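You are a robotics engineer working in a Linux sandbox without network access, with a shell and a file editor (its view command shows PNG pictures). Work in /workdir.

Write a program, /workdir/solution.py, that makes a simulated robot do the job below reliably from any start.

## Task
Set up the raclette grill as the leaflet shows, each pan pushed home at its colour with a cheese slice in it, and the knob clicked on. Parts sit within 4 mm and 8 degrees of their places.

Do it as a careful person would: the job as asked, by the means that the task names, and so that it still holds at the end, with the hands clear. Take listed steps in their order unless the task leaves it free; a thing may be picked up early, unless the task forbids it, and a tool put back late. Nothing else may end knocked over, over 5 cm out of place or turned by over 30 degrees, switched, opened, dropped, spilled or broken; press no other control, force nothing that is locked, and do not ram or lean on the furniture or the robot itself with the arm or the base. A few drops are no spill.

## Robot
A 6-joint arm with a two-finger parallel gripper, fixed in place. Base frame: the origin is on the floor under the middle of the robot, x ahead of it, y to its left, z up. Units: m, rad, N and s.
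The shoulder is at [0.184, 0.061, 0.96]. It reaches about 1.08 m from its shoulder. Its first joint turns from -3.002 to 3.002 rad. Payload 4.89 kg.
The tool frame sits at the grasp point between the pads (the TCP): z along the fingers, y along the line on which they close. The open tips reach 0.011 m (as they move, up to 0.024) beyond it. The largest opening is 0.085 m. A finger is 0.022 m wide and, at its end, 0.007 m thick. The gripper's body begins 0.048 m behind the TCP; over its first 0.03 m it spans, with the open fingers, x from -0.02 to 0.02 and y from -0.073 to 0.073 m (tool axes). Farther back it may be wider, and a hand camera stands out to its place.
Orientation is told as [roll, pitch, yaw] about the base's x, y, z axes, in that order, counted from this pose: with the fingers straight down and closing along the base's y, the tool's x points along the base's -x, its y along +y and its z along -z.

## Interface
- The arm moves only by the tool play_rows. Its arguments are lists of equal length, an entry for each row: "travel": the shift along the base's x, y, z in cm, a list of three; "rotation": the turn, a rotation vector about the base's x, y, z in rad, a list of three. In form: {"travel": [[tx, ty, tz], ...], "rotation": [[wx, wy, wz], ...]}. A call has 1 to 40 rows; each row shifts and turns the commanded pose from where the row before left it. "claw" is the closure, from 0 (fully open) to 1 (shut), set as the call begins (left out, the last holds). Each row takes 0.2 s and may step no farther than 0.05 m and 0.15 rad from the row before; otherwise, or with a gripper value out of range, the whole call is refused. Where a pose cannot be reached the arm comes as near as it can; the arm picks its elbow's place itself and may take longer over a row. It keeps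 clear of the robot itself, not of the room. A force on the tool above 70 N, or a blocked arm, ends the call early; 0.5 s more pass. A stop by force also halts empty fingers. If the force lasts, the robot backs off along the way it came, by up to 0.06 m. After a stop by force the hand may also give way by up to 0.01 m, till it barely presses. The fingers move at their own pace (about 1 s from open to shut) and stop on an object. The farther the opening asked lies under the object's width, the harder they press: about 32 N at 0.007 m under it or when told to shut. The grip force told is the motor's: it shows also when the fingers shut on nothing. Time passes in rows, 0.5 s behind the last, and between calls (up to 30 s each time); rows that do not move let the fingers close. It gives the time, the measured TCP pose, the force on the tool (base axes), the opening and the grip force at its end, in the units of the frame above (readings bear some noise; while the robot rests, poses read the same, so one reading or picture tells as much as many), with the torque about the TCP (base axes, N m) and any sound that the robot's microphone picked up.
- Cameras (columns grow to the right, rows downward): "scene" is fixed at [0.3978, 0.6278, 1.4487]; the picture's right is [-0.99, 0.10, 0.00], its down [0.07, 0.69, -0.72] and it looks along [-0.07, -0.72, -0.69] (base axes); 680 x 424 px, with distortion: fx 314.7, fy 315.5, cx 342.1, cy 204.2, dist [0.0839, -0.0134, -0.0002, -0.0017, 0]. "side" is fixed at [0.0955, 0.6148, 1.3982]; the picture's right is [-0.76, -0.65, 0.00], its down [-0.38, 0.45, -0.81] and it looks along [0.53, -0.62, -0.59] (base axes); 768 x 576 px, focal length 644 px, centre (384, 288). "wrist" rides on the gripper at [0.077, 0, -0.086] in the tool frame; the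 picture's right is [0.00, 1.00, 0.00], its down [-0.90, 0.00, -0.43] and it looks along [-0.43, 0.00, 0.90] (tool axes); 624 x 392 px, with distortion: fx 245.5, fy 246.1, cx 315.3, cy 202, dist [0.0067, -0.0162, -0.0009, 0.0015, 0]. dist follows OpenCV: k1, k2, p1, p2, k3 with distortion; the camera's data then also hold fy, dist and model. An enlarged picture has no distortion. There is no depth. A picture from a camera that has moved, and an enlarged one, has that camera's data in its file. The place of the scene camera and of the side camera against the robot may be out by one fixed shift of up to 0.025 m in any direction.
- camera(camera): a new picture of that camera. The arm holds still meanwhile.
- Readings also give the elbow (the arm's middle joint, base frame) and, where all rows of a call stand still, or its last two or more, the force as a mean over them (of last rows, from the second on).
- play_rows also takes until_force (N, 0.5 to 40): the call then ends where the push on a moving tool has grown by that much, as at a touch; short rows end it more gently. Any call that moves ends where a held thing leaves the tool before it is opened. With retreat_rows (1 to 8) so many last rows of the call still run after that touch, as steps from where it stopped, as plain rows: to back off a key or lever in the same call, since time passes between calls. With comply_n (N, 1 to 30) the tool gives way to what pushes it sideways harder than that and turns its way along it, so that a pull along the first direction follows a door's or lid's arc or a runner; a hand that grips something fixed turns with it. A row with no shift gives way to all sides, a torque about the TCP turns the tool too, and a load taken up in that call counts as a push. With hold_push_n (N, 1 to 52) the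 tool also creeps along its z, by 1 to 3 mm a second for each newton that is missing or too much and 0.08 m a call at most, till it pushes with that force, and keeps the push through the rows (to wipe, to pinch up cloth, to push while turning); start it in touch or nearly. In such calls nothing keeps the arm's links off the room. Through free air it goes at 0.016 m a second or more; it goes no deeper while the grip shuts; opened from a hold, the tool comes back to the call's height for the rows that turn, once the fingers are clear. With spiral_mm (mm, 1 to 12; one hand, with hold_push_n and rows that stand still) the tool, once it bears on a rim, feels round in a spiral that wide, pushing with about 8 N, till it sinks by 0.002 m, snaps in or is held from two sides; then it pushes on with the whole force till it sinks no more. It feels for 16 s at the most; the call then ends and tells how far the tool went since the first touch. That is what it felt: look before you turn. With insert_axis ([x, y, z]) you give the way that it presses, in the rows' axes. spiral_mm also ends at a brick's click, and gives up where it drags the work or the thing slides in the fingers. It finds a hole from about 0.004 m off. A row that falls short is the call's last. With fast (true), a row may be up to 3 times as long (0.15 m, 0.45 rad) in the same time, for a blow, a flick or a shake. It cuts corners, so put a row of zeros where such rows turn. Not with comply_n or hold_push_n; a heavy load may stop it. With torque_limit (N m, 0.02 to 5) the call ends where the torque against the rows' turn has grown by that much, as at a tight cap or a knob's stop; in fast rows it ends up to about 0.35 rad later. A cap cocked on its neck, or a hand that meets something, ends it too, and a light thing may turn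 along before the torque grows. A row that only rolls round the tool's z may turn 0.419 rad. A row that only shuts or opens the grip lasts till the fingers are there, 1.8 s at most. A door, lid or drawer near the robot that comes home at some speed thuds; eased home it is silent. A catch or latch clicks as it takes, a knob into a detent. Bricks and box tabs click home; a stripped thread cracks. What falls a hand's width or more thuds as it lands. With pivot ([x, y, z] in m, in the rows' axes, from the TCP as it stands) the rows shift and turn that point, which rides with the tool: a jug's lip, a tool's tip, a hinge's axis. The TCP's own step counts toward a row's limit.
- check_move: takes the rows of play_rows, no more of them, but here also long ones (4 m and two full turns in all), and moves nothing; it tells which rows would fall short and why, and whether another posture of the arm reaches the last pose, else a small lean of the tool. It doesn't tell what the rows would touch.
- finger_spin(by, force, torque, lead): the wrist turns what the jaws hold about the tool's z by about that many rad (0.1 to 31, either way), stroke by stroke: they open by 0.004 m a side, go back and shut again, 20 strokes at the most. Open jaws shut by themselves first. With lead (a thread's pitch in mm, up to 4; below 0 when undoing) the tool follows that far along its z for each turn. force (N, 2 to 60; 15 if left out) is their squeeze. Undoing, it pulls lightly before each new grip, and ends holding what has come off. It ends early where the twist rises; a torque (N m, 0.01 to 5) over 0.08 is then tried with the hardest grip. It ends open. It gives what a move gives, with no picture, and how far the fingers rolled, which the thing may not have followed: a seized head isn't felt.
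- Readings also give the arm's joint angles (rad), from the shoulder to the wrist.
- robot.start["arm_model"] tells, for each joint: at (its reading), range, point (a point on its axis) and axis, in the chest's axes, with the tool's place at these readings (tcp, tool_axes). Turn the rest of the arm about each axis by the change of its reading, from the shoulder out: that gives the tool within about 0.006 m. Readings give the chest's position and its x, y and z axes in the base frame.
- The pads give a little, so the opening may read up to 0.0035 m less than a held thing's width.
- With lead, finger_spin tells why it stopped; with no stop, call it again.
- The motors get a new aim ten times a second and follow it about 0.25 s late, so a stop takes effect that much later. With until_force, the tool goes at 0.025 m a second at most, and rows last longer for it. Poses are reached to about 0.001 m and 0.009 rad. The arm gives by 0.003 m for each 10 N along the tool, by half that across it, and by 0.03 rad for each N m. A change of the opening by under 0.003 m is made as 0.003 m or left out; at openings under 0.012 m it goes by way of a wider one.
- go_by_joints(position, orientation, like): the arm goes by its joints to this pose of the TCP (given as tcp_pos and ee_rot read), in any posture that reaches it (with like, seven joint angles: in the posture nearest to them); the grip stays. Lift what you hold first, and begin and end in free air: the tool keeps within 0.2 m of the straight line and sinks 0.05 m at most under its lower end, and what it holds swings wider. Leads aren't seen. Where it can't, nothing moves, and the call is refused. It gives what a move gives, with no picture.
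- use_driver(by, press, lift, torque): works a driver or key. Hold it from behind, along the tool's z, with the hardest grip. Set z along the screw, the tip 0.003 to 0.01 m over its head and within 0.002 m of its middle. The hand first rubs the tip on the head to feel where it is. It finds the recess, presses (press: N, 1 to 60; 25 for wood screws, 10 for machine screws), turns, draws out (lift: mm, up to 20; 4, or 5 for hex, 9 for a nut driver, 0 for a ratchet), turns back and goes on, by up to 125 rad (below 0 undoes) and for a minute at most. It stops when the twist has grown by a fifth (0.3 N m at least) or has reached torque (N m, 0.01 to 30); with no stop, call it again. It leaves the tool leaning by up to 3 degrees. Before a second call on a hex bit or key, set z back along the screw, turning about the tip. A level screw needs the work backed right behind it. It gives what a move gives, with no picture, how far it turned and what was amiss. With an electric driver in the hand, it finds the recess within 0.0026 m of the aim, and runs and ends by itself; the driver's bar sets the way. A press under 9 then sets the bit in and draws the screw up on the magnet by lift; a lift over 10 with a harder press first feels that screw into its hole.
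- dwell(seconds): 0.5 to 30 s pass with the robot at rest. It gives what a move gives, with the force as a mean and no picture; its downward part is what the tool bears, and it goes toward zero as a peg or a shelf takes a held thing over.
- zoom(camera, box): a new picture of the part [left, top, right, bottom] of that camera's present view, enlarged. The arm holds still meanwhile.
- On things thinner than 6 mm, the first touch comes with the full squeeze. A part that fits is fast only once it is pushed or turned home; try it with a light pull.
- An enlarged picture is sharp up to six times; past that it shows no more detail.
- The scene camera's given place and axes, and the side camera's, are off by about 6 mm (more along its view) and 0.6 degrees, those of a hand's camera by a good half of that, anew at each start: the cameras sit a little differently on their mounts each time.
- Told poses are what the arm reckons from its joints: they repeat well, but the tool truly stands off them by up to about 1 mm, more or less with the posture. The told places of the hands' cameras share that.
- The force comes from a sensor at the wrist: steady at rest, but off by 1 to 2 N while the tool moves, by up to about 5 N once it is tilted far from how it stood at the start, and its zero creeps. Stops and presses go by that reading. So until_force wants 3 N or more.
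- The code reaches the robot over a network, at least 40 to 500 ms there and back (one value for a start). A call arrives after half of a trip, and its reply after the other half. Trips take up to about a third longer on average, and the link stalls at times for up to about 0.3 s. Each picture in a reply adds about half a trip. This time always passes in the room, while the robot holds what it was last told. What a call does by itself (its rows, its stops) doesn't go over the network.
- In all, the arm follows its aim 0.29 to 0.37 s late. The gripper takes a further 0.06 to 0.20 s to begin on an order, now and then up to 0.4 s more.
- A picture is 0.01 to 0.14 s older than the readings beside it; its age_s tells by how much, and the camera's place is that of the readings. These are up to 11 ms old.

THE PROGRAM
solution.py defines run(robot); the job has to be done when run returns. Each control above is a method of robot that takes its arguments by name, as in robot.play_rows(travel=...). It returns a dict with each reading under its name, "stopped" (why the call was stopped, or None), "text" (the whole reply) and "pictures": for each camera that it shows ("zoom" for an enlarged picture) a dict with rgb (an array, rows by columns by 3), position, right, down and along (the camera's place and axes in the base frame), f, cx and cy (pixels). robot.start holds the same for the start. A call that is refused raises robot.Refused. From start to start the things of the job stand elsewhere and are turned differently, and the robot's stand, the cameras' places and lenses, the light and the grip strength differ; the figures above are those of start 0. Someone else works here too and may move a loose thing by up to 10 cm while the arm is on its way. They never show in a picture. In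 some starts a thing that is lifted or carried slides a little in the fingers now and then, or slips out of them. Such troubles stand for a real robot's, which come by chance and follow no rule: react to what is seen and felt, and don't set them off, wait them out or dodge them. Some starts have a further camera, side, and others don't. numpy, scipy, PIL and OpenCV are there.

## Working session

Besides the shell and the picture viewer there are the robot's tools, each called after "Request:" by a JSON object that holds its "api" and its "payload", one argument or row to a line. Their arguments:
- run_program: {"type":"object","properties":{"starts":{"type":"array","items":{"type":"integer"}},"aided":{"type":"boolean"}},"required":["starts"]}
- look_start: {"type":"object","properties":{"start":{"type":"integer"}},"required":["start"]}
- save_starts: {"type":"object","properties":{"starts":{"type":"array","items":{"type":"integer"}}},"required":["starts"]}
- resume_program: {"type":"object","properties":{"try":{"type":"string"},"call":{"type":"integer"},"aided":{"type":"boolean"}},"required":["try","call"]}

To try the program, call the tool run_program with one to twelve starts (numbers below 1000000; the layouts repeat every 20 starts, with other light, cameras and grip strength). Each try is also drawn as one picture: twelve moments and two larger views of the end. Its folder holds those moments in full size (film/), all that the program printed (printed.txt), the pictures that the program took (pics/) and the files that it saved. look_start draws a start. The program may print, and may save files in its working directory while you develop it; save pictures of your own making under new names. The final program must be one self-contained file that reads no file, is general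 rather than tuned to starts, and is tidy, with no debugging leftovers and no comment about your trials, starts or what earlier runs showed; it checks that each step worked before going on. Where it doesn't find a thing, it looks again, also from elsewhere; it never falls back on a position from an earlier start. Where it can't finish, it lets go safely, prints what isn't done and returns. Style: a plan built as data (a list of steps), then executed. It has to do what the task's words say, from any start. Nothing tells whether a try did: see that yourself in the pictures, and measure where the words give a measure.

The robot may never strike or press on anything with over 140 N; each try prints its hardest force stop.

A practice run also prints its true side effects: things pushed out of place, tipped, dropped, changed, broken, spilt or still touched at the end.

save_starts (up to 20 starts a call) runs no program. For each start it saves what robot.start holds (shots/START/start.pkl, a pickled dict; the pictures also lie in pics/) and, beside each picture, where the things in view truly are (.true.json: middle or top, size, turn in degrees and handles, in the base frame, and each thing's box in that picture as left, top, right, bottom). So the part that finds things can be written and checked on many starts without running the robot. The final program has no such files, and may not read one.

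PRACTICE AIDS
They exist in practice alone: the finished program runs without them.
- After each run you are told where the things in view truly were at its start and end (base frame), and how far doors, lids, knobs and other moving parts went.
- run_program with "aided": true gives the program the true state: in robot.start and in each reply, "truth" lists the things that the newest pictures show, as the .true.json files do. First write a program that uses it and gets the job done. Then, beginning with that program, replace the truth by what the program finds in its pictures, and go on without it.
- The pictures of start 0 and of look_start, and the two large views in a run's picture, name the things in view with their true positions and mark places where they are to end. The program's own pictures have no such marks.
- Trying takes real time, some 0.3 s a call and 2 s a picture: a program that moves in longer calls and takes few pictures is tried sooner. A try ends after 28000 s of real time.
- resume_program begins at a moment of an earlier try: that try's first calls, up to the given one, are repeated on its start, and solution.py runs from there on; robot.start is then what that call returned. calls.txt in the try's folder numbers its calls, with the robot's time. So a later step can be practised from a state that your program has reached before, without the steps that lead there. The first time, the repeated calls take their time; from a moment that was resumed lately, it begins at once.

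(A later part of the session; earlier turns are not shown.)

```bash
cd /workdir; grep -v '^$' runs/017_start0/printed.txt | cut -c1-170 | awk '/scraper 4 in its slot try 1/{p=1} /scraper 4 in its slot try 3/{p=0} p' ; echo; grep -v '^$' runs/017_start6/printed.txt | cut -c1-150 | awk '/yellow pan home try 6/{p=1} /red pan try 2/{p=0} p'; grep -v '^$' runs/017_start6/printed.txt | cut -c1-150 | grep -E "^\[|^To|!|grill v" | awk '/grill v/{split($0,a,"err"); if(a[2]==last) next; last=a[2]} 1' | awk '/FAIL.*grill/ && n<3 {n++; print prev2; print prev; print} {prev2=prev; prev=$0}'; grep -c . runs/017_start6/printed.txt; grep "scraper v" runs/017_start0/printed.txt | cut -c1-60 | head -14
```

```text
[1943s] stand scraper 4 in its slot try 1
    choose 0 pick [ 664. -425.  863.   44.   -0.   -0.] put [552. 145. 897.   1.   0.   0.] 16
    fit fetch scraper v[218] sup 0.33 d [-0.4 -0.5 -0. ] [0. 0. 0.] err [ 1.7 -2.1  0.4] yaw 44.3 tilt 0.0/1
To stand scraper 4 in its slot: the fingers missed the scraper.
    UNDONE [  96.6 -572.6  -33.8] [-0.   0.  42.8]
[1964s] stand scraper 4 in its slot try 2
    fit study scraper v[219, 220] sup 0.32 d [-0.2  0.5  0. ] [-0.   0.  20.5] err [-0.5 -0.6  0.4] yaw -23.2 tilt 0.0/2
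    choose 0 pick [ 663. -425.  863.   65.    0.    0.] put [552. 145. 897.   1.   0.   0.] 16
    fit fetch scraper v[221] sup 0.36 d [ 2. -0.  0.] [0.  0.  0.1] err [ 1.5 -0.6  0.4] yaw -23.1 tilt 0.0/2
To stand scraper 4 in its slot: the fingers missed the scraper.
    UNDONE [  98.5 -572.1  -33.8] [-0.   0.  63.4]

[746s] push the yellow pan home try 6
    fit study yellow v[71, 72] sup 0.62 d [ 0.2 -0.  -0. ] [-0.   0.  -0.4] err [ 0.6 -0.5  0.6] yaw -0.7 tilt 0.7/0
    fit study slice v[71, 72] sup 0.87 d [-0.2  0.2 -0.3] [-0.4 -0.4  0.2] err [ 0.5 -0.2  0.7] yaw 0.1 tilt 1.5/0
    choose 0 pick [660. 275. 775.  89.  -1.  14.] put [591.  76. 789.   1.   0.  14.] 16
    fit fetch yellow v[73] sup 0.87 d [ 0.3 -0.3  0. ] [-0.   0.   0.2] err [ 0.9 -0.7  0.6] yaw -0.5 tilt 0.7/0
    move 5/8N free short [ 0.4 -0.3  0.3] F [-0.3, -0.5, -2.2] op 15.9 g 35.2
      ! 787s stopped stopped in row 23: the held thing left the tool; the commanded pose is now the measured on [492.7 173.3 801.1]
To push the yellow pan home: stopped in row 23: the held thing left the tool; the commanded pose is now the measured one.
    UNDONE [-99.3 -96.   12.1] [0.1 0.4 0. ]
[791s] lay a slice in the red pan try 1
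    choose 0 pick [583. 447. 801.  -0.  -0. -30.] put [599. 360. 788.  -0.   0.  35.] 16
    FAIL fetch slice v[74] sup 0.02(max 0.02) d [0. 0. 0.] [-0.  0. -0.] err [44.1 36.9  0.2] yaw -7.1 tilt 90.0/90
To lay a slice in the red pan: the cheese slice is not where it was.
    UNDONE [17.4 87.  21.2] [ -0. -90.  -0.]
799
    fit fetch scraper v[203] sup 0.48 d [-0.   0.3 -0. ] [ 0
    fit in_hand scraper v[205] sup 0.36 d [ 0.3 -0.2  0.1] [
    fit study scraper v[206, 207] sup 0.40 d [-0.4 -1.  -0.8
    fit fetch scraper v[208] sup 0.54 d [0.1 0.  0. ] [ 0.  
    fit in_hand scraper v[210] sup 0.33 d [-0.1 -0.1  0. ] [
    fit study scraper v[211, 212] sup 0.45 d [-0.3 -0.5 -0.4
    fit fetch scraper v[213] sup 0.49 d [-0.3 -0.4 -0. ] [ 0
    fit in_hand scraper v[215] sup 0.33 d [-0.7 -0.1 -0.9] [
    fit study scraper v[216, 217] sup 0.38 d [-0.4  0.3 -0.3
    fit fetch scraper v[218] sup 0.33 d [-0.4 -0.5 -0. ] [0.
    fit study scraper v[219, 220] sup 0.32 d [-0.2  0.5  0. 
    fit fetch scraper v[221] sup 0.36 d [ 2. -0.  0.] [0.  0
    fit study scraper v[222, 223] sup 0.44 d [-0.5 -0.1 -0. 
    fit fetch scraper v[224] sup 0.56 d [-0.  -0.6 -0. ] [0.
```

```bash
cd /workdir; grep -v '^$' runs/017_start0/printed.txt | cut -c1-170 | awk '/scraper 4 in its slot try 3/{p=1} /scraper 4 in its slot try 5/{p=0} p'; grep -v '^$' runs/017_start6/printed.txt | cut -c1-140 | grep -E "^\[|^To|!" | tail -n +38 | head -40;  grep -m3 -B3 -A1 "FAIL.* grill" runs/017_start6/printed.txt | cut -c1-140; cd dev; python v.py 017_start0 203 205 206 207 172 173 51 35 95
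```

```text
[1998s] stand scraper 4 in its slot try 3
    fit study scraper v[222, 223] sup 0.44 d [-0.5 -0.1 -0. ] [-0.   0.  17.6] err [0.  0.3 0.4] yaw -4.5 tilt 0.0/0
    choose 0 pick [ 665. -425.  863.  -98.   -0.   -0.] put [552. 145. 897.   1.   0.   0.] 16
    fit fetch scraper v[224] sup 0.56 d [-0.  -0.6 -0. ] [0.  0.  0.2] err [ 0.  -0.3  0.4] yaw -4.4 tilt 0.0/0
    move 5/8N free short [-0.3 -0.1 -0.6] F [-0.3, -0.6, -4.5] op 6.8 g 31.6
    fit put grill v[225] sup 0.56->0.80#1 d [-0.7  6.1  0. ] [0.  0.  0.6] err [-1.  -0.   0.4] yaw 0.1 tilt 0.0/0
    FAIL in_hand scraper v[226] sup 0.16(max 0.17) d [0. 0. 0.] [-0.  0.  0.] err [-23.2  -9.3  58.9] yaw -0.6 tilt 1.0/2
To stand scraper 4 in its slot: the scraper is not in the fingers as it should be.
    FAIL in_hand scraper v[227] sup 0.16(max 0.17) d [0. 0. 0.] [ 0.  0. -0.] err [-23.3  -9.3  58.9] yaw -0.6 tilt 1.0/2
      ! 2062s heard: thud
    UNDONE [  95.5 -579.2  -33.6] [ 0.  -0.3 80.8]
[2064s] stand scraper 4 in its slot try 4
    FAIL study scraper v[228, 229] sup 0.00(max 0.22) d [0. 0. 0.] [-0. -0. -0.] err [14.  32.8 59.6] yaw -5.2 tilt 0.3/89
    candidates scraper v[230, 231] [(np.float64(0.56), [649.0, -514.0, 744.0], 90), (np.float64(0.56), [649.0, -514.0, 744.0], 90), (np.float64(0.55), [649.0, -514.0, 744
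    fit study scraper v[232, 233] sup 0.33->0.48#5 d [-0.5  0.2  2. ] [ 3.6 11.9  1. ] err [ 0.4 -0.   3. ] yaw -0.4 tilt 87.1/89
To stand scraper 4 in its slot: there is no way to grip the scraper.
    UNDONE [  75.6 -667.5  -36.9] [-86.2  13.    5.6]
To lay a slice in the red pan: the red pan is not to be seen.
[1175s] lay a slice in the red pan try 4
To lay a slice in the red pan: the red pan is not to be seen.
[1405s] lay a slice in the red pan try 5
To lay a slice in the red pan: the red pan is not to be seen.
[1636s] lay a slice in the red pan try 6
To lay a slice in the red pan: the red pan is not to be seen.
[1882s] push the red pan home try 1
To push the red pan home: the red pan is not to be seen.
[2116s] push the red pan home try 2
To push the red pan home: the red pan is not to be seen.
[2347s] push the red pan home try 3
To push the red pan home: the red pan is not to be seen.
[2578s] push the red pan home try 4
To push the red pan home: the red pan is not to be seen.
[2810s] push the red pan home try 5
To push the red pan home: the red pan is not to be seen.
[3058s] push the red pan home try 6
To push the red pan home: the red pan is not to be seen.
[3290s] set the ribbed plate on try 1
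To set the ribbed plate on: the ribbed plate is not in the fingers as it should be.
[3398s] set the ribbed plate on try 2
To set the ribbed plate on: the ribbed plate is not in the fingers as it should be.
[3539s] set the ribbed plate on try 3
To set the ribbed plate on: the ribbed plate is not in the fingers as it should be.
[3680s] set the ribbed plate on try 4
To set the ribbed plate on: the ribbed plate is not in the fingers as it should be.
[3821s] set the ribbed plate on try 5
To set the ribbed plate on: the ribbed plate is not in the fingers as it should be.
[3932s] set the ribbed plate on try 6
To set the ribbed plate on: the ribbed plate is not in the fingers as it should be.
[4074s] set the pancake plate on try 1
To set the pancake plate on: the pancake plate does not go in.
[4199s] set the pancake plate on try 2
To set the pancake plate on: the pancake plate is not in the fingers as it should be.
[4258s] set the pancake plate on try 3
To set the pancake plate on: the pancake plate does not go in.
[4384s] set the pancake plate on try 4
To set the pancake plate on: the pancake plate does not go in.
[4511s] set the pancake plate on try 5
    choose 0 pick [ 824. -371.  779.   -0.    0.   -0.] put [ 665. -112.  852.    1.    0.   -0.] 16
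    fit fetch knob v[588] sup 0.58 d [-1.   0.9 -0. ] [-0.  0. -0.] err [ 0.4 -0.2  0.1] yaw -0.5 tilt 0.0/0
    move 5/8N free short [ 0.  -0.3  0.4] F [-2.0, 0.0, -0.9] op 27.8 g 34.8
    FAIL put grill v[589] sup 0.31(max 0.35) d [0. 0. 0.] [ 0.  0. -0.] err [   9.9 -107.8    0.2] yaw 6.0 tilt 0.0/0
To click the knob on: the grill is not where it was.
--
    move 2/4N TOUCH short [ 0.4 -1.   2.4] F [-2.4, 0.0, 0.3] op 25.9 g 34.8
    UNDONE [262.  154.1 -70.5] [-0.1 -0.  -1.6]
[4807s] click the knob on try 2
    FAIL study grill v[591, 592] sup 0.10(max 0.12) d [0. 0. 0.] [ 0.  0. -0.] err [   9.9 -107.8    0.2] yaw 6.0 tilt 0.0/0
    candidates grill v[593, 594] [(np.float64(0.61), [668.0, 150.0, 740.0], 0), (np.float64(0.41), [662.0, 152.0, 740.0], 0), (np.float64(0.
```

View /workdir/v/a.png

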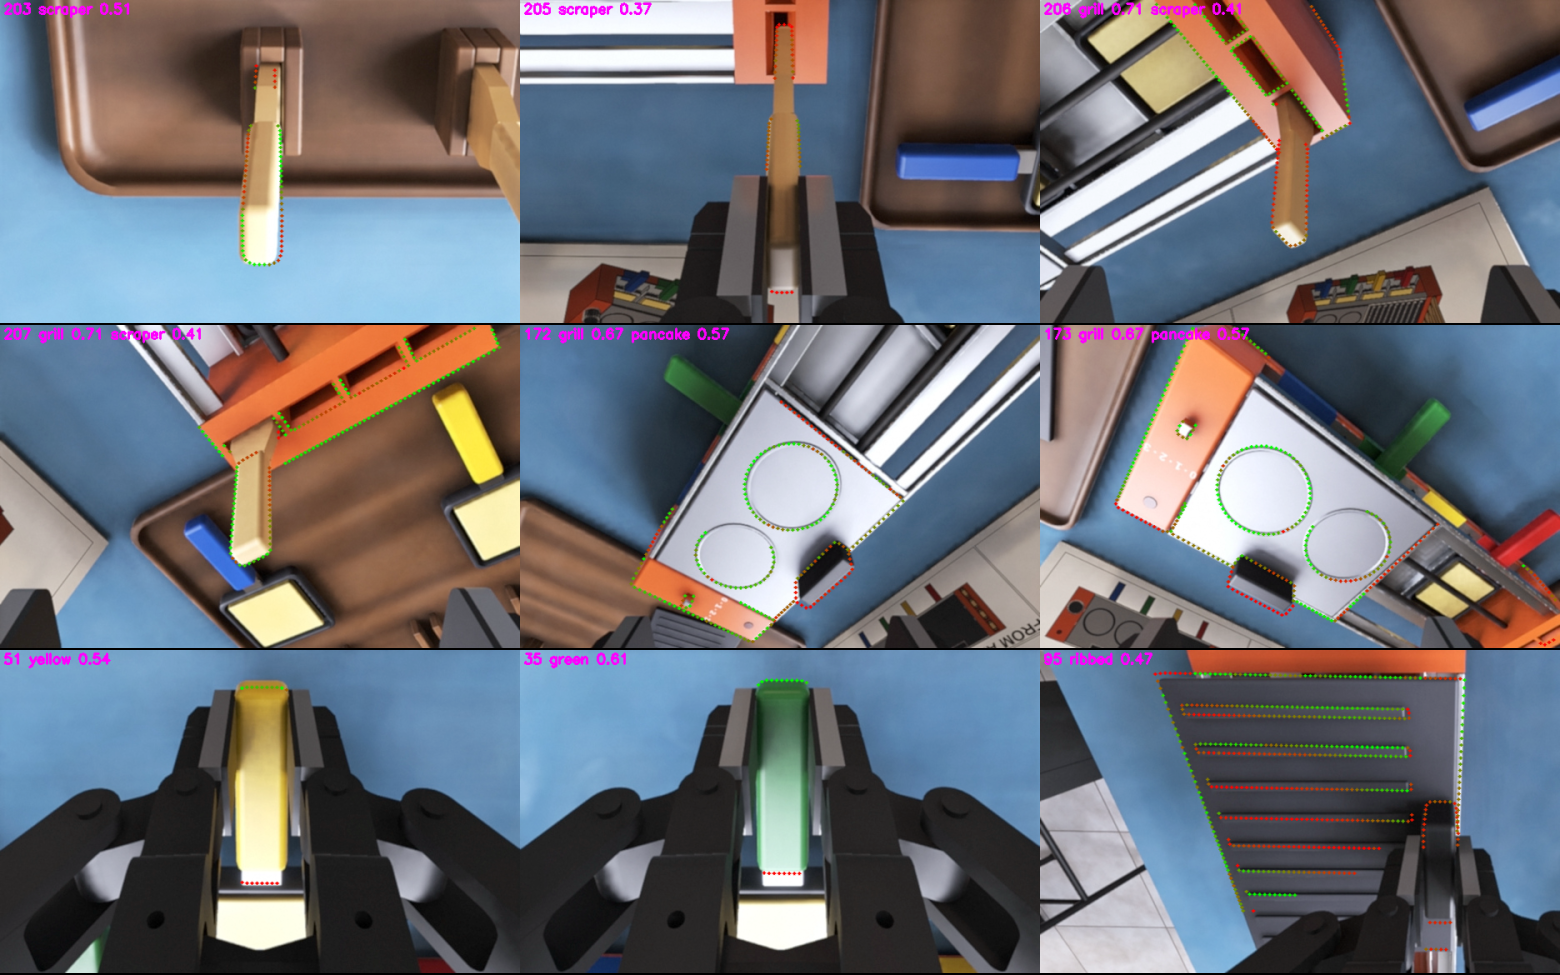

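```bash
cd /workdir; wc -l src/*; cat src/10_geometry.py src/20_shapes.py
```

```text
  128 src/10_geometry.py
   83 src/20_shapes.py
  264 src/30_vision.py
  102 src/40_arm.py
  117 src/50_kinds.py
  233 src/60_scene.py
  207 src/70_job.py
 1134 total
"""Sets up the raclette grill as its leaflet shows.

Every part is found by fitting its outline in pictures of the wrist camera, looked at again in
the fingers, eased into its place under a force guard, and checked there by picture.
Lengths are in mm and angles in degrees; a pose is a 4 x 4 matrix.
"""
import copy
import itertools
from contextlib import suppress
from dataclasses import dataclass
from functools import lru_cache

import cv2
import numpy as np
from scipy.spatial import ConvexHull
from scipy.spatial.transform import Rotation

inv = np.linalg.inv
norm = np.linalg.norm


# ---------------------------------------------------------------- poses and solids

def shift(x=0.0, y=0.0, z=0.0):
    pose = np.eye(4)
    pose[:3, 3] = x, y, z
    return pose


def turn(x=0.0, y=0.0, z=0.0):
    """The turn by the rotation vector (x, y, z)."""
    pose = np.eye(4)
    pose[:3, :3] = Rotation.from_rotvec([x, y, z], degrees=True).as_matrix()
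    return pose


def turn_of(pose):
    return Rotation.from_matrix(pose[:3, :3]).as_rotvec(degrees=True)


def spot(pose):
    return pose[:3, 3]


def moved(pose, points):
    return np.asarray(points, float) @ pose[:3, :3].T + pose[:3, 3]


def heading(pose):
    return np.degrees(np.arctan2(pose[1, 0], pose[0, 0]))


def slant(direction):
    """The angle between a unit vector and straight up."""
    return np.degrees(np.arccos(np.clip(direction[2], -1, 1)))


class Solid:
    """A convex piece of one colour (None: it only hides and obstructs)."""

    def __init__(self, colour, points):
        hull = ConvexHull(points)
        self.colour = colour
        self.points = hull.points[hull.vertices]
        self.planes = np.unique(hull.equations.round(5), axis=0)
        self.middle = (self.points.min(0) + self.points.max(0)) / 2
        self.radius = norm(self.points - self.middle, axis=1).max()

    def at(self, pose):
        solid = copy.copy(self)
        solid.points, solid.middle = moved(pose, self.points), moved(pose, self.middle)
        solid.planes = self.planes @ inv(pose)
        return solid

    def distance(self, points):
        """A lower bound of each point's distance, negative inside."""
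        return (points @ self.planes[:, :3].T + self.planes[:, 3]).max(axis=1)

    def gap(self, other):
        """A lower bound of the gap to another solid, negative where they overlap."""
        return max((b.points @ a.planes[:, :3].T + a.planes[:, 3]).min(axis=0).max()
                   for a, b in ((self, other), (other, self)))

    def hides(self, eye, points, margin, beyond=1.0):
        """Whether the sight lines from eye to points pass through the solid grown by margin."""
        start = self.planes[:, :3] @ eye + self.planes[:, 3] - margin
        rate = (points - eye) @ self.planes[:, :3].T
        crossing = -start / np.where(rate == 0, 1e-9, rate)
        enter = np.where(rate < 0, crossing, 0).max(axis=1)
        leave = np.where(rate >= 0, crossing, beyond).min(axis=1)
        return enter < leave


class Hollow(Solid):
    """The outside of a vessel: it has an outline, but hides nothing by itself."""

    def hides(self, eye, points, margin, beyond=1.0):
        return np.zeros(len(points), bool)


def block(colour, xs, ys, zs, corner=0.0, edge=0.0):
    """A box whose upright corners and whose level edges are rounded by these radii."""
    corner = max(corner, edge)
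    arc = np.radians(np.linspace(0, 90, 7 if corner > 8 else 3))
    points = []
    for lean in np.radians([0, 45, 90] if edge else [0]):
        reach, rise = corner - edge * (1 - np.cos(lean)), edge * (1 - np.sin(lean))
        for i, j, z in itertools.product((0, 1), (0, 1), (zs[0] + rise, zs[1] - rise)):
            points += [(xs[i] + (2 * i - 1) * (reach * np.cos(a) - corner),
                        ys[j] + (2 * j - 1) * (reach * np.sin(a) - corner), z) for a in arc]
    return Solid(colour, np.array(points))


def about(middle, size):
    return middle - size / 2, middle + size / 2


def clear(body, poses, obstacles, margin):
    """Whether the body keeps the margin from all obstacles at each of the poses."""
    middles, radii = np.array([o.middle for o in obstacles]), np.array([o.radius for o in obstacles])
    for pose, solid in itertools.product(poses, body):
        solid = solid.at(pose)
        near = np.flatnonzero(norm(middles - solid.middle, axis=1) < radii + solid.radius + margin)
        if any(solid.gap(obstacles[i]) < margin for i in near):
            return False
    return True


# ---------------------------------------------------------------- the kit and the hand
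# Each part's frame lies under its middle. The grill's x points to its knob, its y to its back.

LANES = (-103.5, -34.5, 34.5, 103.5)
SLOTS = [(-155, y) for y in (40.5, 13.5, -13.5, -40.5)]
SHAFT = (155, -14.8)
PAN_COLOURS = ("red", "yellow", "green", "blue")
BOWL = 35.3

GRILL = [
    block("orange", (138, 172), (-56, 56), (4, 79), edge=2),
    block("orange", (-172, -138), (-56, 56), (4, 79)),
    block(None, (-138, 138), (-56, 56), (4, 20)),
    block(None, (-138, 138), (-56, -44), (66, 77)),
    block(None, (-138, 138), (44, 56), (66, 77)),
    block(None, (-138, 138), (33, 56), (20, 36)),
    block(None, (-138, 138), about(-15.5, 6), (57, 63)),
    block(None, (-138, 138), about(15.5, 6), (57, 63)),
    block(None, (-1.5, 1.5), (-53, 53), (70, 77)),
    block("line", about(SHAFT[0], 5.5), about(SHAFT[1], 5.5), (79, 88)),
    *[block("line", about(x, 10.3), about(y, 24), (79, 79.1)) for x, y in SLOTS],
]


def pan(colour):
    return [block(colour, about(0, 16.3), (-67, -6.2), (5, 18), edge=2.7),
            Hollow("grey", block(None, about(0, 63.4), about(BOWL, 63.4), (0, 12.3), corner=6, edge=3).points),
            block(None, (-6.5, 6.5), (-7, 4), (8, 12)),
            *[block(None, about(side, 1), about(BOWL, 54), (3, 11.3)) for side in (-30, 30)],
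            *[block(None, about(0, 54), about(BOWL + side, 1), (3, 11.3)) for side in (-30, 30)]]


PLATE = [block("grey", (-67, 67), (-52, 52), (0, 4.1)),
         block("black", (-22, 22), about(45, 12), (4.1, 28), edge=2)]
RIBBED = PLATE + [block("line", about(13.9 * i, 3), (-46, 33), (4.1, 5.3)) for i in range(-4, 5)]
PANCAKE = PLATE + [block("line", about(x, 55.2), about(-6.3, 55.2), (4.1, 5.1), corner=27.6) for x in (-32.1, 32.1)]
SLICE = [block("cream", (-25, 25), (-25, 25), (0, 8), edge=1.4)]
KNOB = [Solid("grey", [(radius * np.cos(a), radius * np.sin(a), z) for a in np.radians(range(0, 360, 15))
                       for radius, z in ((13.2, 0), (13.7, 4), (13.7, 17.5), (12.2, 20))])]
SCRAPER = [block("cream", about(0, 12.1), about(0, 7.3), (58, 112), edge=2.2),
           block("cream", about(0, 20.4), about(0, 4.8), (0, 46)),
           block(None, (-10, 10), (-3.6, 3.6), (45, 61))]
TRAY = [block("tray", about(0, 331), about(0, 246), (7, 14), corner=20),
        block(None, about(0, 331), about(0, 246), (0, 6))]
TRAY_RIMS = [block(None, about(side * 161, 9), about(0, 246), (0, 14)) for side in (-1, 1)] + [
    block(None, about(0, 331), about(side * 118.5, 9), (0, 14)) for side in (-1, 1)]
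SLICE_HOLDER = [block(None, (-21, 21), (-25, -13), about(4, 22))]
SCRAPER_HOLDER = [block(None, (-14, 14), (-9, 9), (0, 24))]
ROOM = [block(None, (-800, 800), (-260, 600), (-40, 0)),  # the table, and where the leaflet leans
        Solid(None, [(x, y, z) for x in (-215, 215) for y, z in ((115, 0), (235, 320), (450, 0), (450, 320))])]


def fingertip(opening):
    """How far the fingertips reach beyond the tool frame."""
    return np.sqrt(57.15 ** 2 - (opening / 2 - 6) ** 2) - 32.7


def pads(opening):
    """The two finger pads in the tool frame."""
    tip = fingertip(opening)
    flat = [block("line", about(0, 21.2), (tip - 37.5, tip), about(side * (opening / 2 + 3.7), 7.25), corner=3)
            for side in (-1, 1)]
    return [Solid("line", solid.points[:, [0, 2, 1]]) for solid in flat]


@lru_cache(maxsize=64)
def fingers(opening):
    """Bounds of the two fingers and their links in the tool frame."""
    tip, half = fingertip(opening), opening / 2

    def piece(side, *sections):
        return Solid(None, [(x, side * y, z) for z, width, ys in sections for x in (-width, width) for y in ys])

    return [solid for side in (-1, 1) for solid in (
        piece(side, (tip, 9, (half, half + 7)), (tip - 7, 11, (half, half + 13)), (tip - 38, 13.5, (half, half + 16))),
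        piece(side, (tip - 30, 13.5, (half + 3, half + 14)), (tip - 44, 13.5, (half, half + 31)),
              (-45, 20, (half / 2, half / 5 + 64)), (-100, 20, (0, 66))))]


HAND = [block(None, (-38, 38), (-38, 38), (-240, -85), corner=20), block(None, (-55, -33), (-25, 25), (-130, -83))]
CAMERA = [block(None, (64, 95), (-25, 25), (-125, -82))]
```

```bash
cd /workdir; cat src/30_vision.py src/40_arm.py
```

```text
# ---------------------------------------------------------------- seeing

SHADES = {  # how each material looks, from deep shade to glare
    "grey": "100e0d 2a2828 45403e 525053 918c88 c8c4c0 f0f0f0",
    "tray": "271a12 4a3223 523320 9a623d a87650 917664 be8c5a cc9c70",
    "table": "2d3c48 3d5b72 5b8094 83adc2 b4e0f8",
    "orange": "5c2317 722714 962e13 d35023 e5662a db6037 f98b3a fcae4b e08e64 fea770 febe9a",
    "red": "bb1d18 cd2721 df342b d74139 ef766c",
    "yellow": "cfa422 f5df36 eddb43 fcf868 fdfb85",
    "green": "213b17 378836 459844 4e964d 7bc275",
    "blue": "141f3c 1f3a7f 366dcd 5070b5 94b0e0",
    "cream": "664e25 ad8837 b8904c d4ac6d dbc067 e5d07e e6ca91 f4ea9b f5e8b7 f9f7ba fbf8dc",
}


def colour_tables():
    """For each material, how likely it is at each colour of a 64 x 64 x 64 cube."""
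    def tint(rgb):
        r, g, b = np.log(np.float32(rgb) + 12).T
        glare = np.clip((np.max(rgb, axis=1) - 215) / 40, 0, 1)
        return np.stack([r - g, g - b, (r + g + b) / 15 + 0.2 * glare], axis=1)

    cube = tint(np.indices((64, 64, 64)).reshape(3, -1).T * 4 + 2)
    likeness = {}
    for name, shades in SHADES.items():
        tints = tint([list(bytes.fromhex(shade)) for shade in shades.split()])
        gaps = [norm(cube - one, axis=1) / (0.06 + 0.08 * norm(one[:2])) for one in tints]
        likeness[name] = (1 + np.min(gaps, axis=0) ** 2 / 4) ** -4
    total = sum(likeness.values()) + 1e-4
    likeness["cream"] += likeness["yellow"]
    return {name: np.float32(value / total).reshape(64, 64, 64) for name, value in likeness.items()}


COLOURS = colour_tables()


def sample(image, pixels):
    count = pixels.size // 2
    rows = np.resize(np.float32(pixels), (count // 256 + 1, 256, 2))
    values = cv2.remap(image, rows, None, cv2.INTER_LINEAR, borderMode=cv2.BORDER_REPLICATE)
    return values.reshape((-1,) + image.shape[2:])[:count].reshape(pixels.shape[:-1] + image.shape[2:])


def camera_pose(picture):
    pose = shift(*1000 * np.array(picture["position"]))
    pose[:3, :3] = Rotation.from_matrix(np.array([picture[k] for k in ("right", "down", "along")]).T).as_matrix()
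    return pose


class View:
    """One undistorted picture of the wrist camera, and the hand as it stood."""

    def __init__(self, picture, tool, opening, mount):
        self.told, self.mount, self.tool, self.opening = camera_pose(picture), mount, tool, opening
        self.focal, self.centre = picture["f"], np.array([picture["cx"], picture["cy"]])
        self.rgb = cv2.GaussianBlur(np.float32(picture["rgb"]), (0, 0), 0.8)
        self.size = np.array(self.rgb.shape[1::-1])
        self.hand = (HAND + fingers(round(opening)), tool)
        self.maps = {}

    @property
    def camera(self):
        return self.told @ self.mount

    def project(self, points):
        local = moved(inv(self.camera), points)
        return self.centre + self.focal * local[..., :2] / np.maximum(local[..., 2:], 1)

    def frames(self, pixels, margin=3):
        return ((pixels > margin) & (pixels < self.size - 1 - margin)).all(axis=-1)

    def map(self, colour):
        """Each pixel's likeness to a colour; "line" is an edge between any two colours."""
        if colour not in self.maps:
            if colour == "line":
                self.maps[colour] = np.zeros(self.rgb.shape[:2], np.float32)
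            elif colour == "black":
                self.maps[colour] = self.map("grey") * np.exp(-self.rgb.mean(axis=2) / 90)
            else:
                r, g, b = np.moveaxis(np.uint8(self.rgb) // 4, 2, 0)
                self.maps[colour] = COLOURS[colour][r, g, b]
        return self.maps[colour]

    def blank(self, shape, pose):
        """Takes a known thing's colours out of the picture, lest it be found again as another."""
        for solid in shape:
            corners = moved(pose, solid.points)
            if solid.colour in SHADES and moved(inv(self.camera), corners)[:, 2].min() > 10:
                ring = cv2.convexHull(np.int32(self.project(corners)))
                cv2.fillConvexPoly(self.map("cream" if solid.colour == "yellow" else solid.colour), ring, 0)


def outline(view, shape, pose, screens=(), spacing=6.0):
    """Points on the unhidden outline of each solid: (colour, points, outward directions)."""
    eye = spot(view.camera)
    pieces = []
    for solid in shape:
        if solid.colour:
            corners = moved(pose, solid.points)
            pixels = view.project(corners)
            ring = cv2.convexHull(np.float32(pixels), returnPoints=False)[:, 0]
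            ring = np.append(ring, ring[0])
            way = np.r_[0, np.cumsum(norm(np.diff(pixels[ring], axis=0), axis=1))]
            stops = np.linspace(0, way[-1], int(np.clip(way[-1] / spacing, 8, 250)), endpoint=False)
            side = np.searchsorted(way, stops, side="right") - 1
            run = corners[ring[side + 1]] - corners[ring[side]]
            points = corners[ring[side]] + run * ((stops - way[side]) / np.diff(way)[side])[:, None]
            outward = np.cross(run, points - eye)
            pieces.append((solid, points, outward / norm(outward, axis=1)[:, None]))
    owners = np.concatenate([[shape.index(solid)] * len(points) for solid, points, _ in pieces])
    colours = np.array([shape[owner].colour for owner in owners])
    points, outward = (np.vstack([piece[k] for piece in pieces]) for k in (1, 2))
    seen = np.ones(len(points), bool)
    for solids, place in [(shape, pose), *screens]:
        own = solids is shape and place is pose
        local_eye, local = moved(inv(place), eye), moved(inv(place), points + 0.6 * outward)
        rays = (local - local_eye) / norm(local - local_eye, axis=1)[:, None]
        for index, solid in enumerate(solids):
            near = norm(np.cross(rays, solid.middle - local_eye), axis=1) < solid.radius + 2
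            near &= seen & ~(own & (owners == index))
            if near.any():
                blends = (colours[near] == solid.colour) & (solid.colour != "line")
                seen[near] = ~solid.hides(local_eye, local[near], -0.2 if own else 1.0,
                                          np.where(blends, 1.1, 1.0)[:, None])
    return colours[seen], points[seen], outward[seen]


@dataclass
class Edges:
    """What a picture shows along an outline."""
    points: np.ndarray
    outward: np.ndarray
    gap: np.ndarray       # from the outline outward to the edge found
    trust: np.ndarray     # 0 to 1: how sharp that edge is, and how well its colours suit
    fill: np.ndarray      # 0 to 1: how far the solid's colour reaches up to the outline and no farther, if it has one
    noise: np.ndarray

    def weights(self, reach):
        return self.trust / (1 + (self.gap / np.maximum(self.noise, reach / 4)) ** 2) / self.noise ** 2

    def support(self):
        edge = np.minimum(self.trust * 2.5, 1) * np.exp(-(self.gap / self.noise) ** 2 / 8)
        return np.nanmean([edge, self.fill], axis=0)


def find_edges(view, shape, pose, reach, screens=()):
    """The likeliest edge within reach of each point of the outline."""
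    colours, points, outward = outline(view, shape, pose, screens)
    framed = view.frames(view.project(points))
    colours, points, outward = colours[framed], points[framed], outward[framed]
    if not len(points):
        return Edges(points, outward, *np.zeros((4, 0)))
    across = view.project(points + outward) - view.project(points)
    pixel = 1 / norm(across, axis=1)
    side = int(np.clip(0.8 / np.median(pixel), 2, 5))
    span = int(reach / np.median(pixel)) + 2 + side
    steps = np.arange(-span, span + 1)
    path = view.project(points)[:, None] + (across * pixel[:, None])[:, None] * steps[:, None]
    rgb = sample(view.rgb, path)
    around, change = cv2.blur(rgb, (2 * side + 3, 1)) + 15, np.gradient(rgb, axis=1)
    level = around.mean(axis=2)
    shading = change.mean(axis=2) / level
    slope = np.hypot(shading, 1.5 * norm(change - around * shading[..., None], axis=2) / level)
    sharp = slope / (slope + 0.018)
    suits, fill = np.full(slope.shape, 0.5), np.full(len(points), np.nan)
    for colour in set(colours) - {"line"}:
        likeness = sample(view.map(colour), path[colours == colour])
        drop = np.roll(likeness, side, axis=1) - np.roll(likeness, -side, axis=1)
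        suits[colours == colour] = np.clip(0.1 * np.roll(likeness, side, axis=1) + drop, 0.02, 1)
        inner, outer = likeness[:, span - side - 1], likeness[:, span + side + 2]
        fill[colours == colour] = inner * (1 - 0.8 * outer)
    peak = (slope >= np.roll(slope, 1, axis=1)) & (slope > np.roll(slope, -1, axis=1))
    trust = sharp ** 2 * suits * peak * (abs(steps) <= span - side)
    best = np.argmax(trust * np.exp(-(steps / (span - side)) ** 2), axis=1).clip(1, 2 * span - 1)
    rows = np.arange(len(points))
    before, top, after = (slope[rows, best + k] for k in (-1, 0, 1))
    fine = np.clip((after - before) / (2 * (2 * top - before - after) + 1e-6), -0.5, 0.5)
    gap, trust, noise = (steps[best] + fine) * pixel, trust[rows, best], np.hypot(0.25, 0.5 * pixel)
    return Edges(points, outward, gap, trust, fill, noise)


def levers(edges, frame):
    """How each edge point moves outward with a shift and a turn of frame."""
    outward = edges.outward @ frame[:3, :3]
    return np.c_[outward, np.radians(np.cross(moved(inv(frame), edges.points), outward))]


def twist(amounts):
    return shift(*amounts[:3]) @ turn(*amounts[3:])


REACHES = (5, 4, 3, 2, 1.5, 1, 1)
INDEPENDENT = 0.1  # neighbouring outline points err alike, so each counts for less


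def fit(views, shape, pose, spread, frame=None, screens=(), reaches=REACHES, credit=0):
    """Refines a pose, which may be out by spread along and about the axes of frame.

    Gives the pose and the share of its outline that the pictures bear out; credit is a number
    of further outline points that are taken on trust.
    """
    bold = [solid for solid in shape if solid.colour != "line"]
    frame = shift(*spot(pose)) if frame is None else frame
    relative, amounts = inv(frame) @ pose, np.zeros(6)
    stiffness = np.diag(1 / np.maximum(spread, 1e-3) ** 2)
    for reach in reaches:
        normal, pull = stiffness.copy(), -stiffness @ amounts
        for view in views:
            edges = find_edges(view, bold if reach > 1 else shape, pose, reach, [view.hand, *screens])
            rows = levers(edges, frame @ shift(*amounts[:3]))
            weighted = rows.T * edges.weights(reach) * INDEPENDENT
            normal, pull = normal + weighted @ rows, pull + weighted @ edges.gap
        amounts = amounts + np.linalg.solve(normal, pull)
        pose = frame @ twist(amounts) @ relative
    support = np.concatenate([find_edges(view, shape, pose, 1, [view.hand, *screens]).support() for view in views])
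    return pose, (support.sum() + credit) / (len(support) + credit + 5)


def calibrate(views, grill):
    """Finds how the camera truly sits on the hand, together with the grill's pose."""
    start, amounts = grill, np.zeros(12)
    stiffness = np.diag(1 / np.array([20, 20, 20, 0.01, 0.01, 5] + [3] * 3 + [0.5] * 3) ** 2)
    for reach in (8, 8, 6) + REACHES:
        normal, pull = stiffness.copy(), -stiffness @ amounts
        for view in views:
            for shape, pose, screens in ((GRILL, grill, [view.hand]), (pads(view.opening), view.tool, [])):
                edges = find_edges(view, shape, pose, reach, screens)
                rows = np.c_[levers(edges, grill) * (shape is GRILL), -levers(edges, view.camera)]
                weighted = rows.T * edges.weights(reach) * INDEPENDENT
                normal, pull = normal + weighted @ rows, pull + weighted @ edges.gap
        amounts = amounts + np.linalg.solve(normal, pull)
        grill = start @ twist(amounts[:6])
        for view in views:
            view.mount = twist(amounts[6:])
    return views[0].mount, grill


def rough_poses(view, shape, rests, ground, grain):
    """Poses on the ground points, the likeliest first, at which the shape's colours fill its outline."""
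    shape = [solid for solid in shape if solid.colour in (*SHADES, None)]
    coloured = [solid for solid in shape if solid.colour]
    pixel = np.median(norm(ground - spot(view.camera), axis=1)) / view.focal
    maps = {solid.colour: cv2.GaussianBlur(view.map(solid.colour), (0, 0), 0.4 * grain / pixel) for solid in coloured}
    found = []
    for rest in rests:
        likely = ground
        for solid in coloured:
            pixels = view.project(likely + moved(rest, solid.middle))
            likely = likely[view.frames(pixels) & (sample(maps[solid.colour], pixels) > 0.2)]
        tiles = likely[:, :2] // (15 * grain) @ [1000, 1]
        for tile in np.unique(tiles):
            places = likely[tiles == tile]
            middle = places.mean(axis=0)
            colours, points, outward = outline(view, shape, shift(*middle) @ rest, (), 2 * grain / pixel)
            scores = np.zeros(len(places))
            for colour in set(colours):
                rim, step = points[colours == colour] - middle, 0.8 * grain * outward[colours == colour]
                inner, outer = (view.project(places[:, None] + rim + k * step) for k in (-1, 1))
                contrast = sample(maps[colour], inner) - sample(maps[colour], outer)
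                scores += (contrast * view.frames(outer, 0)).sum(axis=1) / (len(colours) + 5)
            found.append((scores.max(), shift(*places[scores.argmax()]) @ rest))
    return [pose for score, pose in sorted(found, key=lambda item: -item[0]) if score > 0.1]


# ---------------------------------------------------------------- the arm

DOWN = turn(y=180)  # the tool with its fingers straight down


class Trouble(Exception):
    """Something went otherwise than planned, and has to be looked at afresh."""


def wrist_middle(pose):
    """The tool's yaw at which the last joint is in the middle of its range."""
    x, y = spot(pose)[:2] - (60, 0)
    return np.degrees(np.arctan2(y, x) - np.arcsin(min(1, 133 / np.hypot(x, y))))


def bearing(pose):
    """A tool pose as position, yaw within the last joint's range, and lean about x and y."""
    z, w = Rotation.from_matrix((pose @ DOWN)[:3, :3]).as_quat()[2:]
    middle = wrist_middle(pose)
    yaw = middle + (np.degrees(2 * np.arctan2(z, w)) - middle + 180) % 360 - 180
    return np.r_[spot(pose), yaw, turn_of(turn(z=-yaw) @ pose @ DOWN)[:2]]


def stance(x, y, z, yaw, roll=0.0, pitch=0.0):
    return shift(x, y, z) @ turn(z=yaw) @ turn(roll, pitch) @ DOWN


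def path(poses, stride, swing):
    """The poses after the first, with more between them so that no step exceeds stride or swing."""
    steps = []
    for start, end in zip(map(bearing, poses), map(bearing, poses[1:])):
        count = int(max(norm((end - start)[:3]) / stride, norm((end - start)[3:]) / swing)) + 1
        steps += [stance(*between) for between in np.linspace(start, end, count + 1)[1:]]
    return steps


def rows(poses):
    pairs = list(zip(poses, poses[1:]))
    return dict(travel=[((spot(b) - spot(a)) / 10).tolist() for a, b in pairs],
                rotation=[np.radians(turn_of(b @ inv(a))).tolist() for a, b in pairs])


class Arm:
    def __init__(self, robot):
        self.robot, self.snaps, self.mount = robot, 0, np.eye(4)
        self.read(robot.start)
        self.lens = (robot.start["pictures"] if "wrist" in robot.start["pictures"]
                     else robot.camera(camera="wrist")["pictures"])["wrist"]
        self.eye = inv(self.pose) @ camera_pose(self.lens)

    def read(self, reply):
        roll, pitch, yaw = np.degrees(reply["ee_rot"])
        self.pose = shift(*1000 * np.array(reply["tcp_pos"])) @ turn(z=yaw) @ turn(y=pitch) @ turn(x=roll) @ DOWN
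        self.opening = 1000 * reply["opening"]
        self.snaps += any("heard" in line and "snap" in line for line in reply["text"].splitlines())
        return reply["stopped"] or ""

    def body(self, opening=None):
        return HAND + CAMERA + fingers(round(self.opening if opening is None else opening))

    def reaches(self, poses):
        steps = [self.pose] + path([self.pose, *poses], 200, 45)
        try:
            return "every row is in reach" in self.robot.check_move(**rows(steps))["text"]
        except self.robot.Refused:
            return False

    def move(self, *poses, stride=40, guard=None):
        """Goes through the poses; tells whether it got there before the force grew by guard."""
        stops = [self.pose] + [pose for pose in poses for _ in range(2)]  # a still row keeps each corner sharp
        steps = [self.pose] + path(stops, stride, np.clip(stride / 4, 1, 7.5))
        for first in range(0, len(steps) - 1, 40):
            options = {"until_force": guard} if guard else {}
            stopped = self.read(self.robot.play_rows(**rows(steps[first:first + 41]), **options))
            if stopped and guard and "left the tool" not in stopped:
                return False
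            if stopped:
                raise Trouble(stopped)
        if norm(spot(self.pose) - spot(poses[-1])) > 10:
            raise Trouble("the arm fell short")
        return True

    def grip(self, opening):
        if min(opening, self.opening) < 84:
            claw = float(np.clip(1 - opening / 85, 0, 1))
            self.read(self.robot.play_rows(travel=[[0, 0, 0]], rotation=[[0, 0, 0]], claw=claw))

    def view(self, points):
        """A picture from where the hand stands, enlarged to the points."""
        self.read(self.robot.dwell(seconds=0.8))
        local = moved(inv(self.pose @ self.eye @ self.mount), points)
        size = np.array(self.lens["rgb"].shape[1::-1])
        pixels = self.lens["f"] * local[:, :2] / np.maximum(local[:, 2:], 1) + (self.lens["cx"], self.lens["cy"])
        low, high = pixels.min(axis=0).clip(0, size), pixels.max(axis=0).clip(0, size)
        half = size / 2 * np.clip(max((high - low) / size), 1 / 5, 1)
        middle = ((low + high) / 2).clip(half, size - half)
        box = np.int32(np.r_[middle - half, middle + half]).tolist()
        picture = self.robot.zoom(camera="wrist", box=box)["pictures"]["zoom"]
        self.pose = camera_pose(picture) @ inv(self.eye)
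        return View(picture, self.pose, self.opening, self.mount)
```

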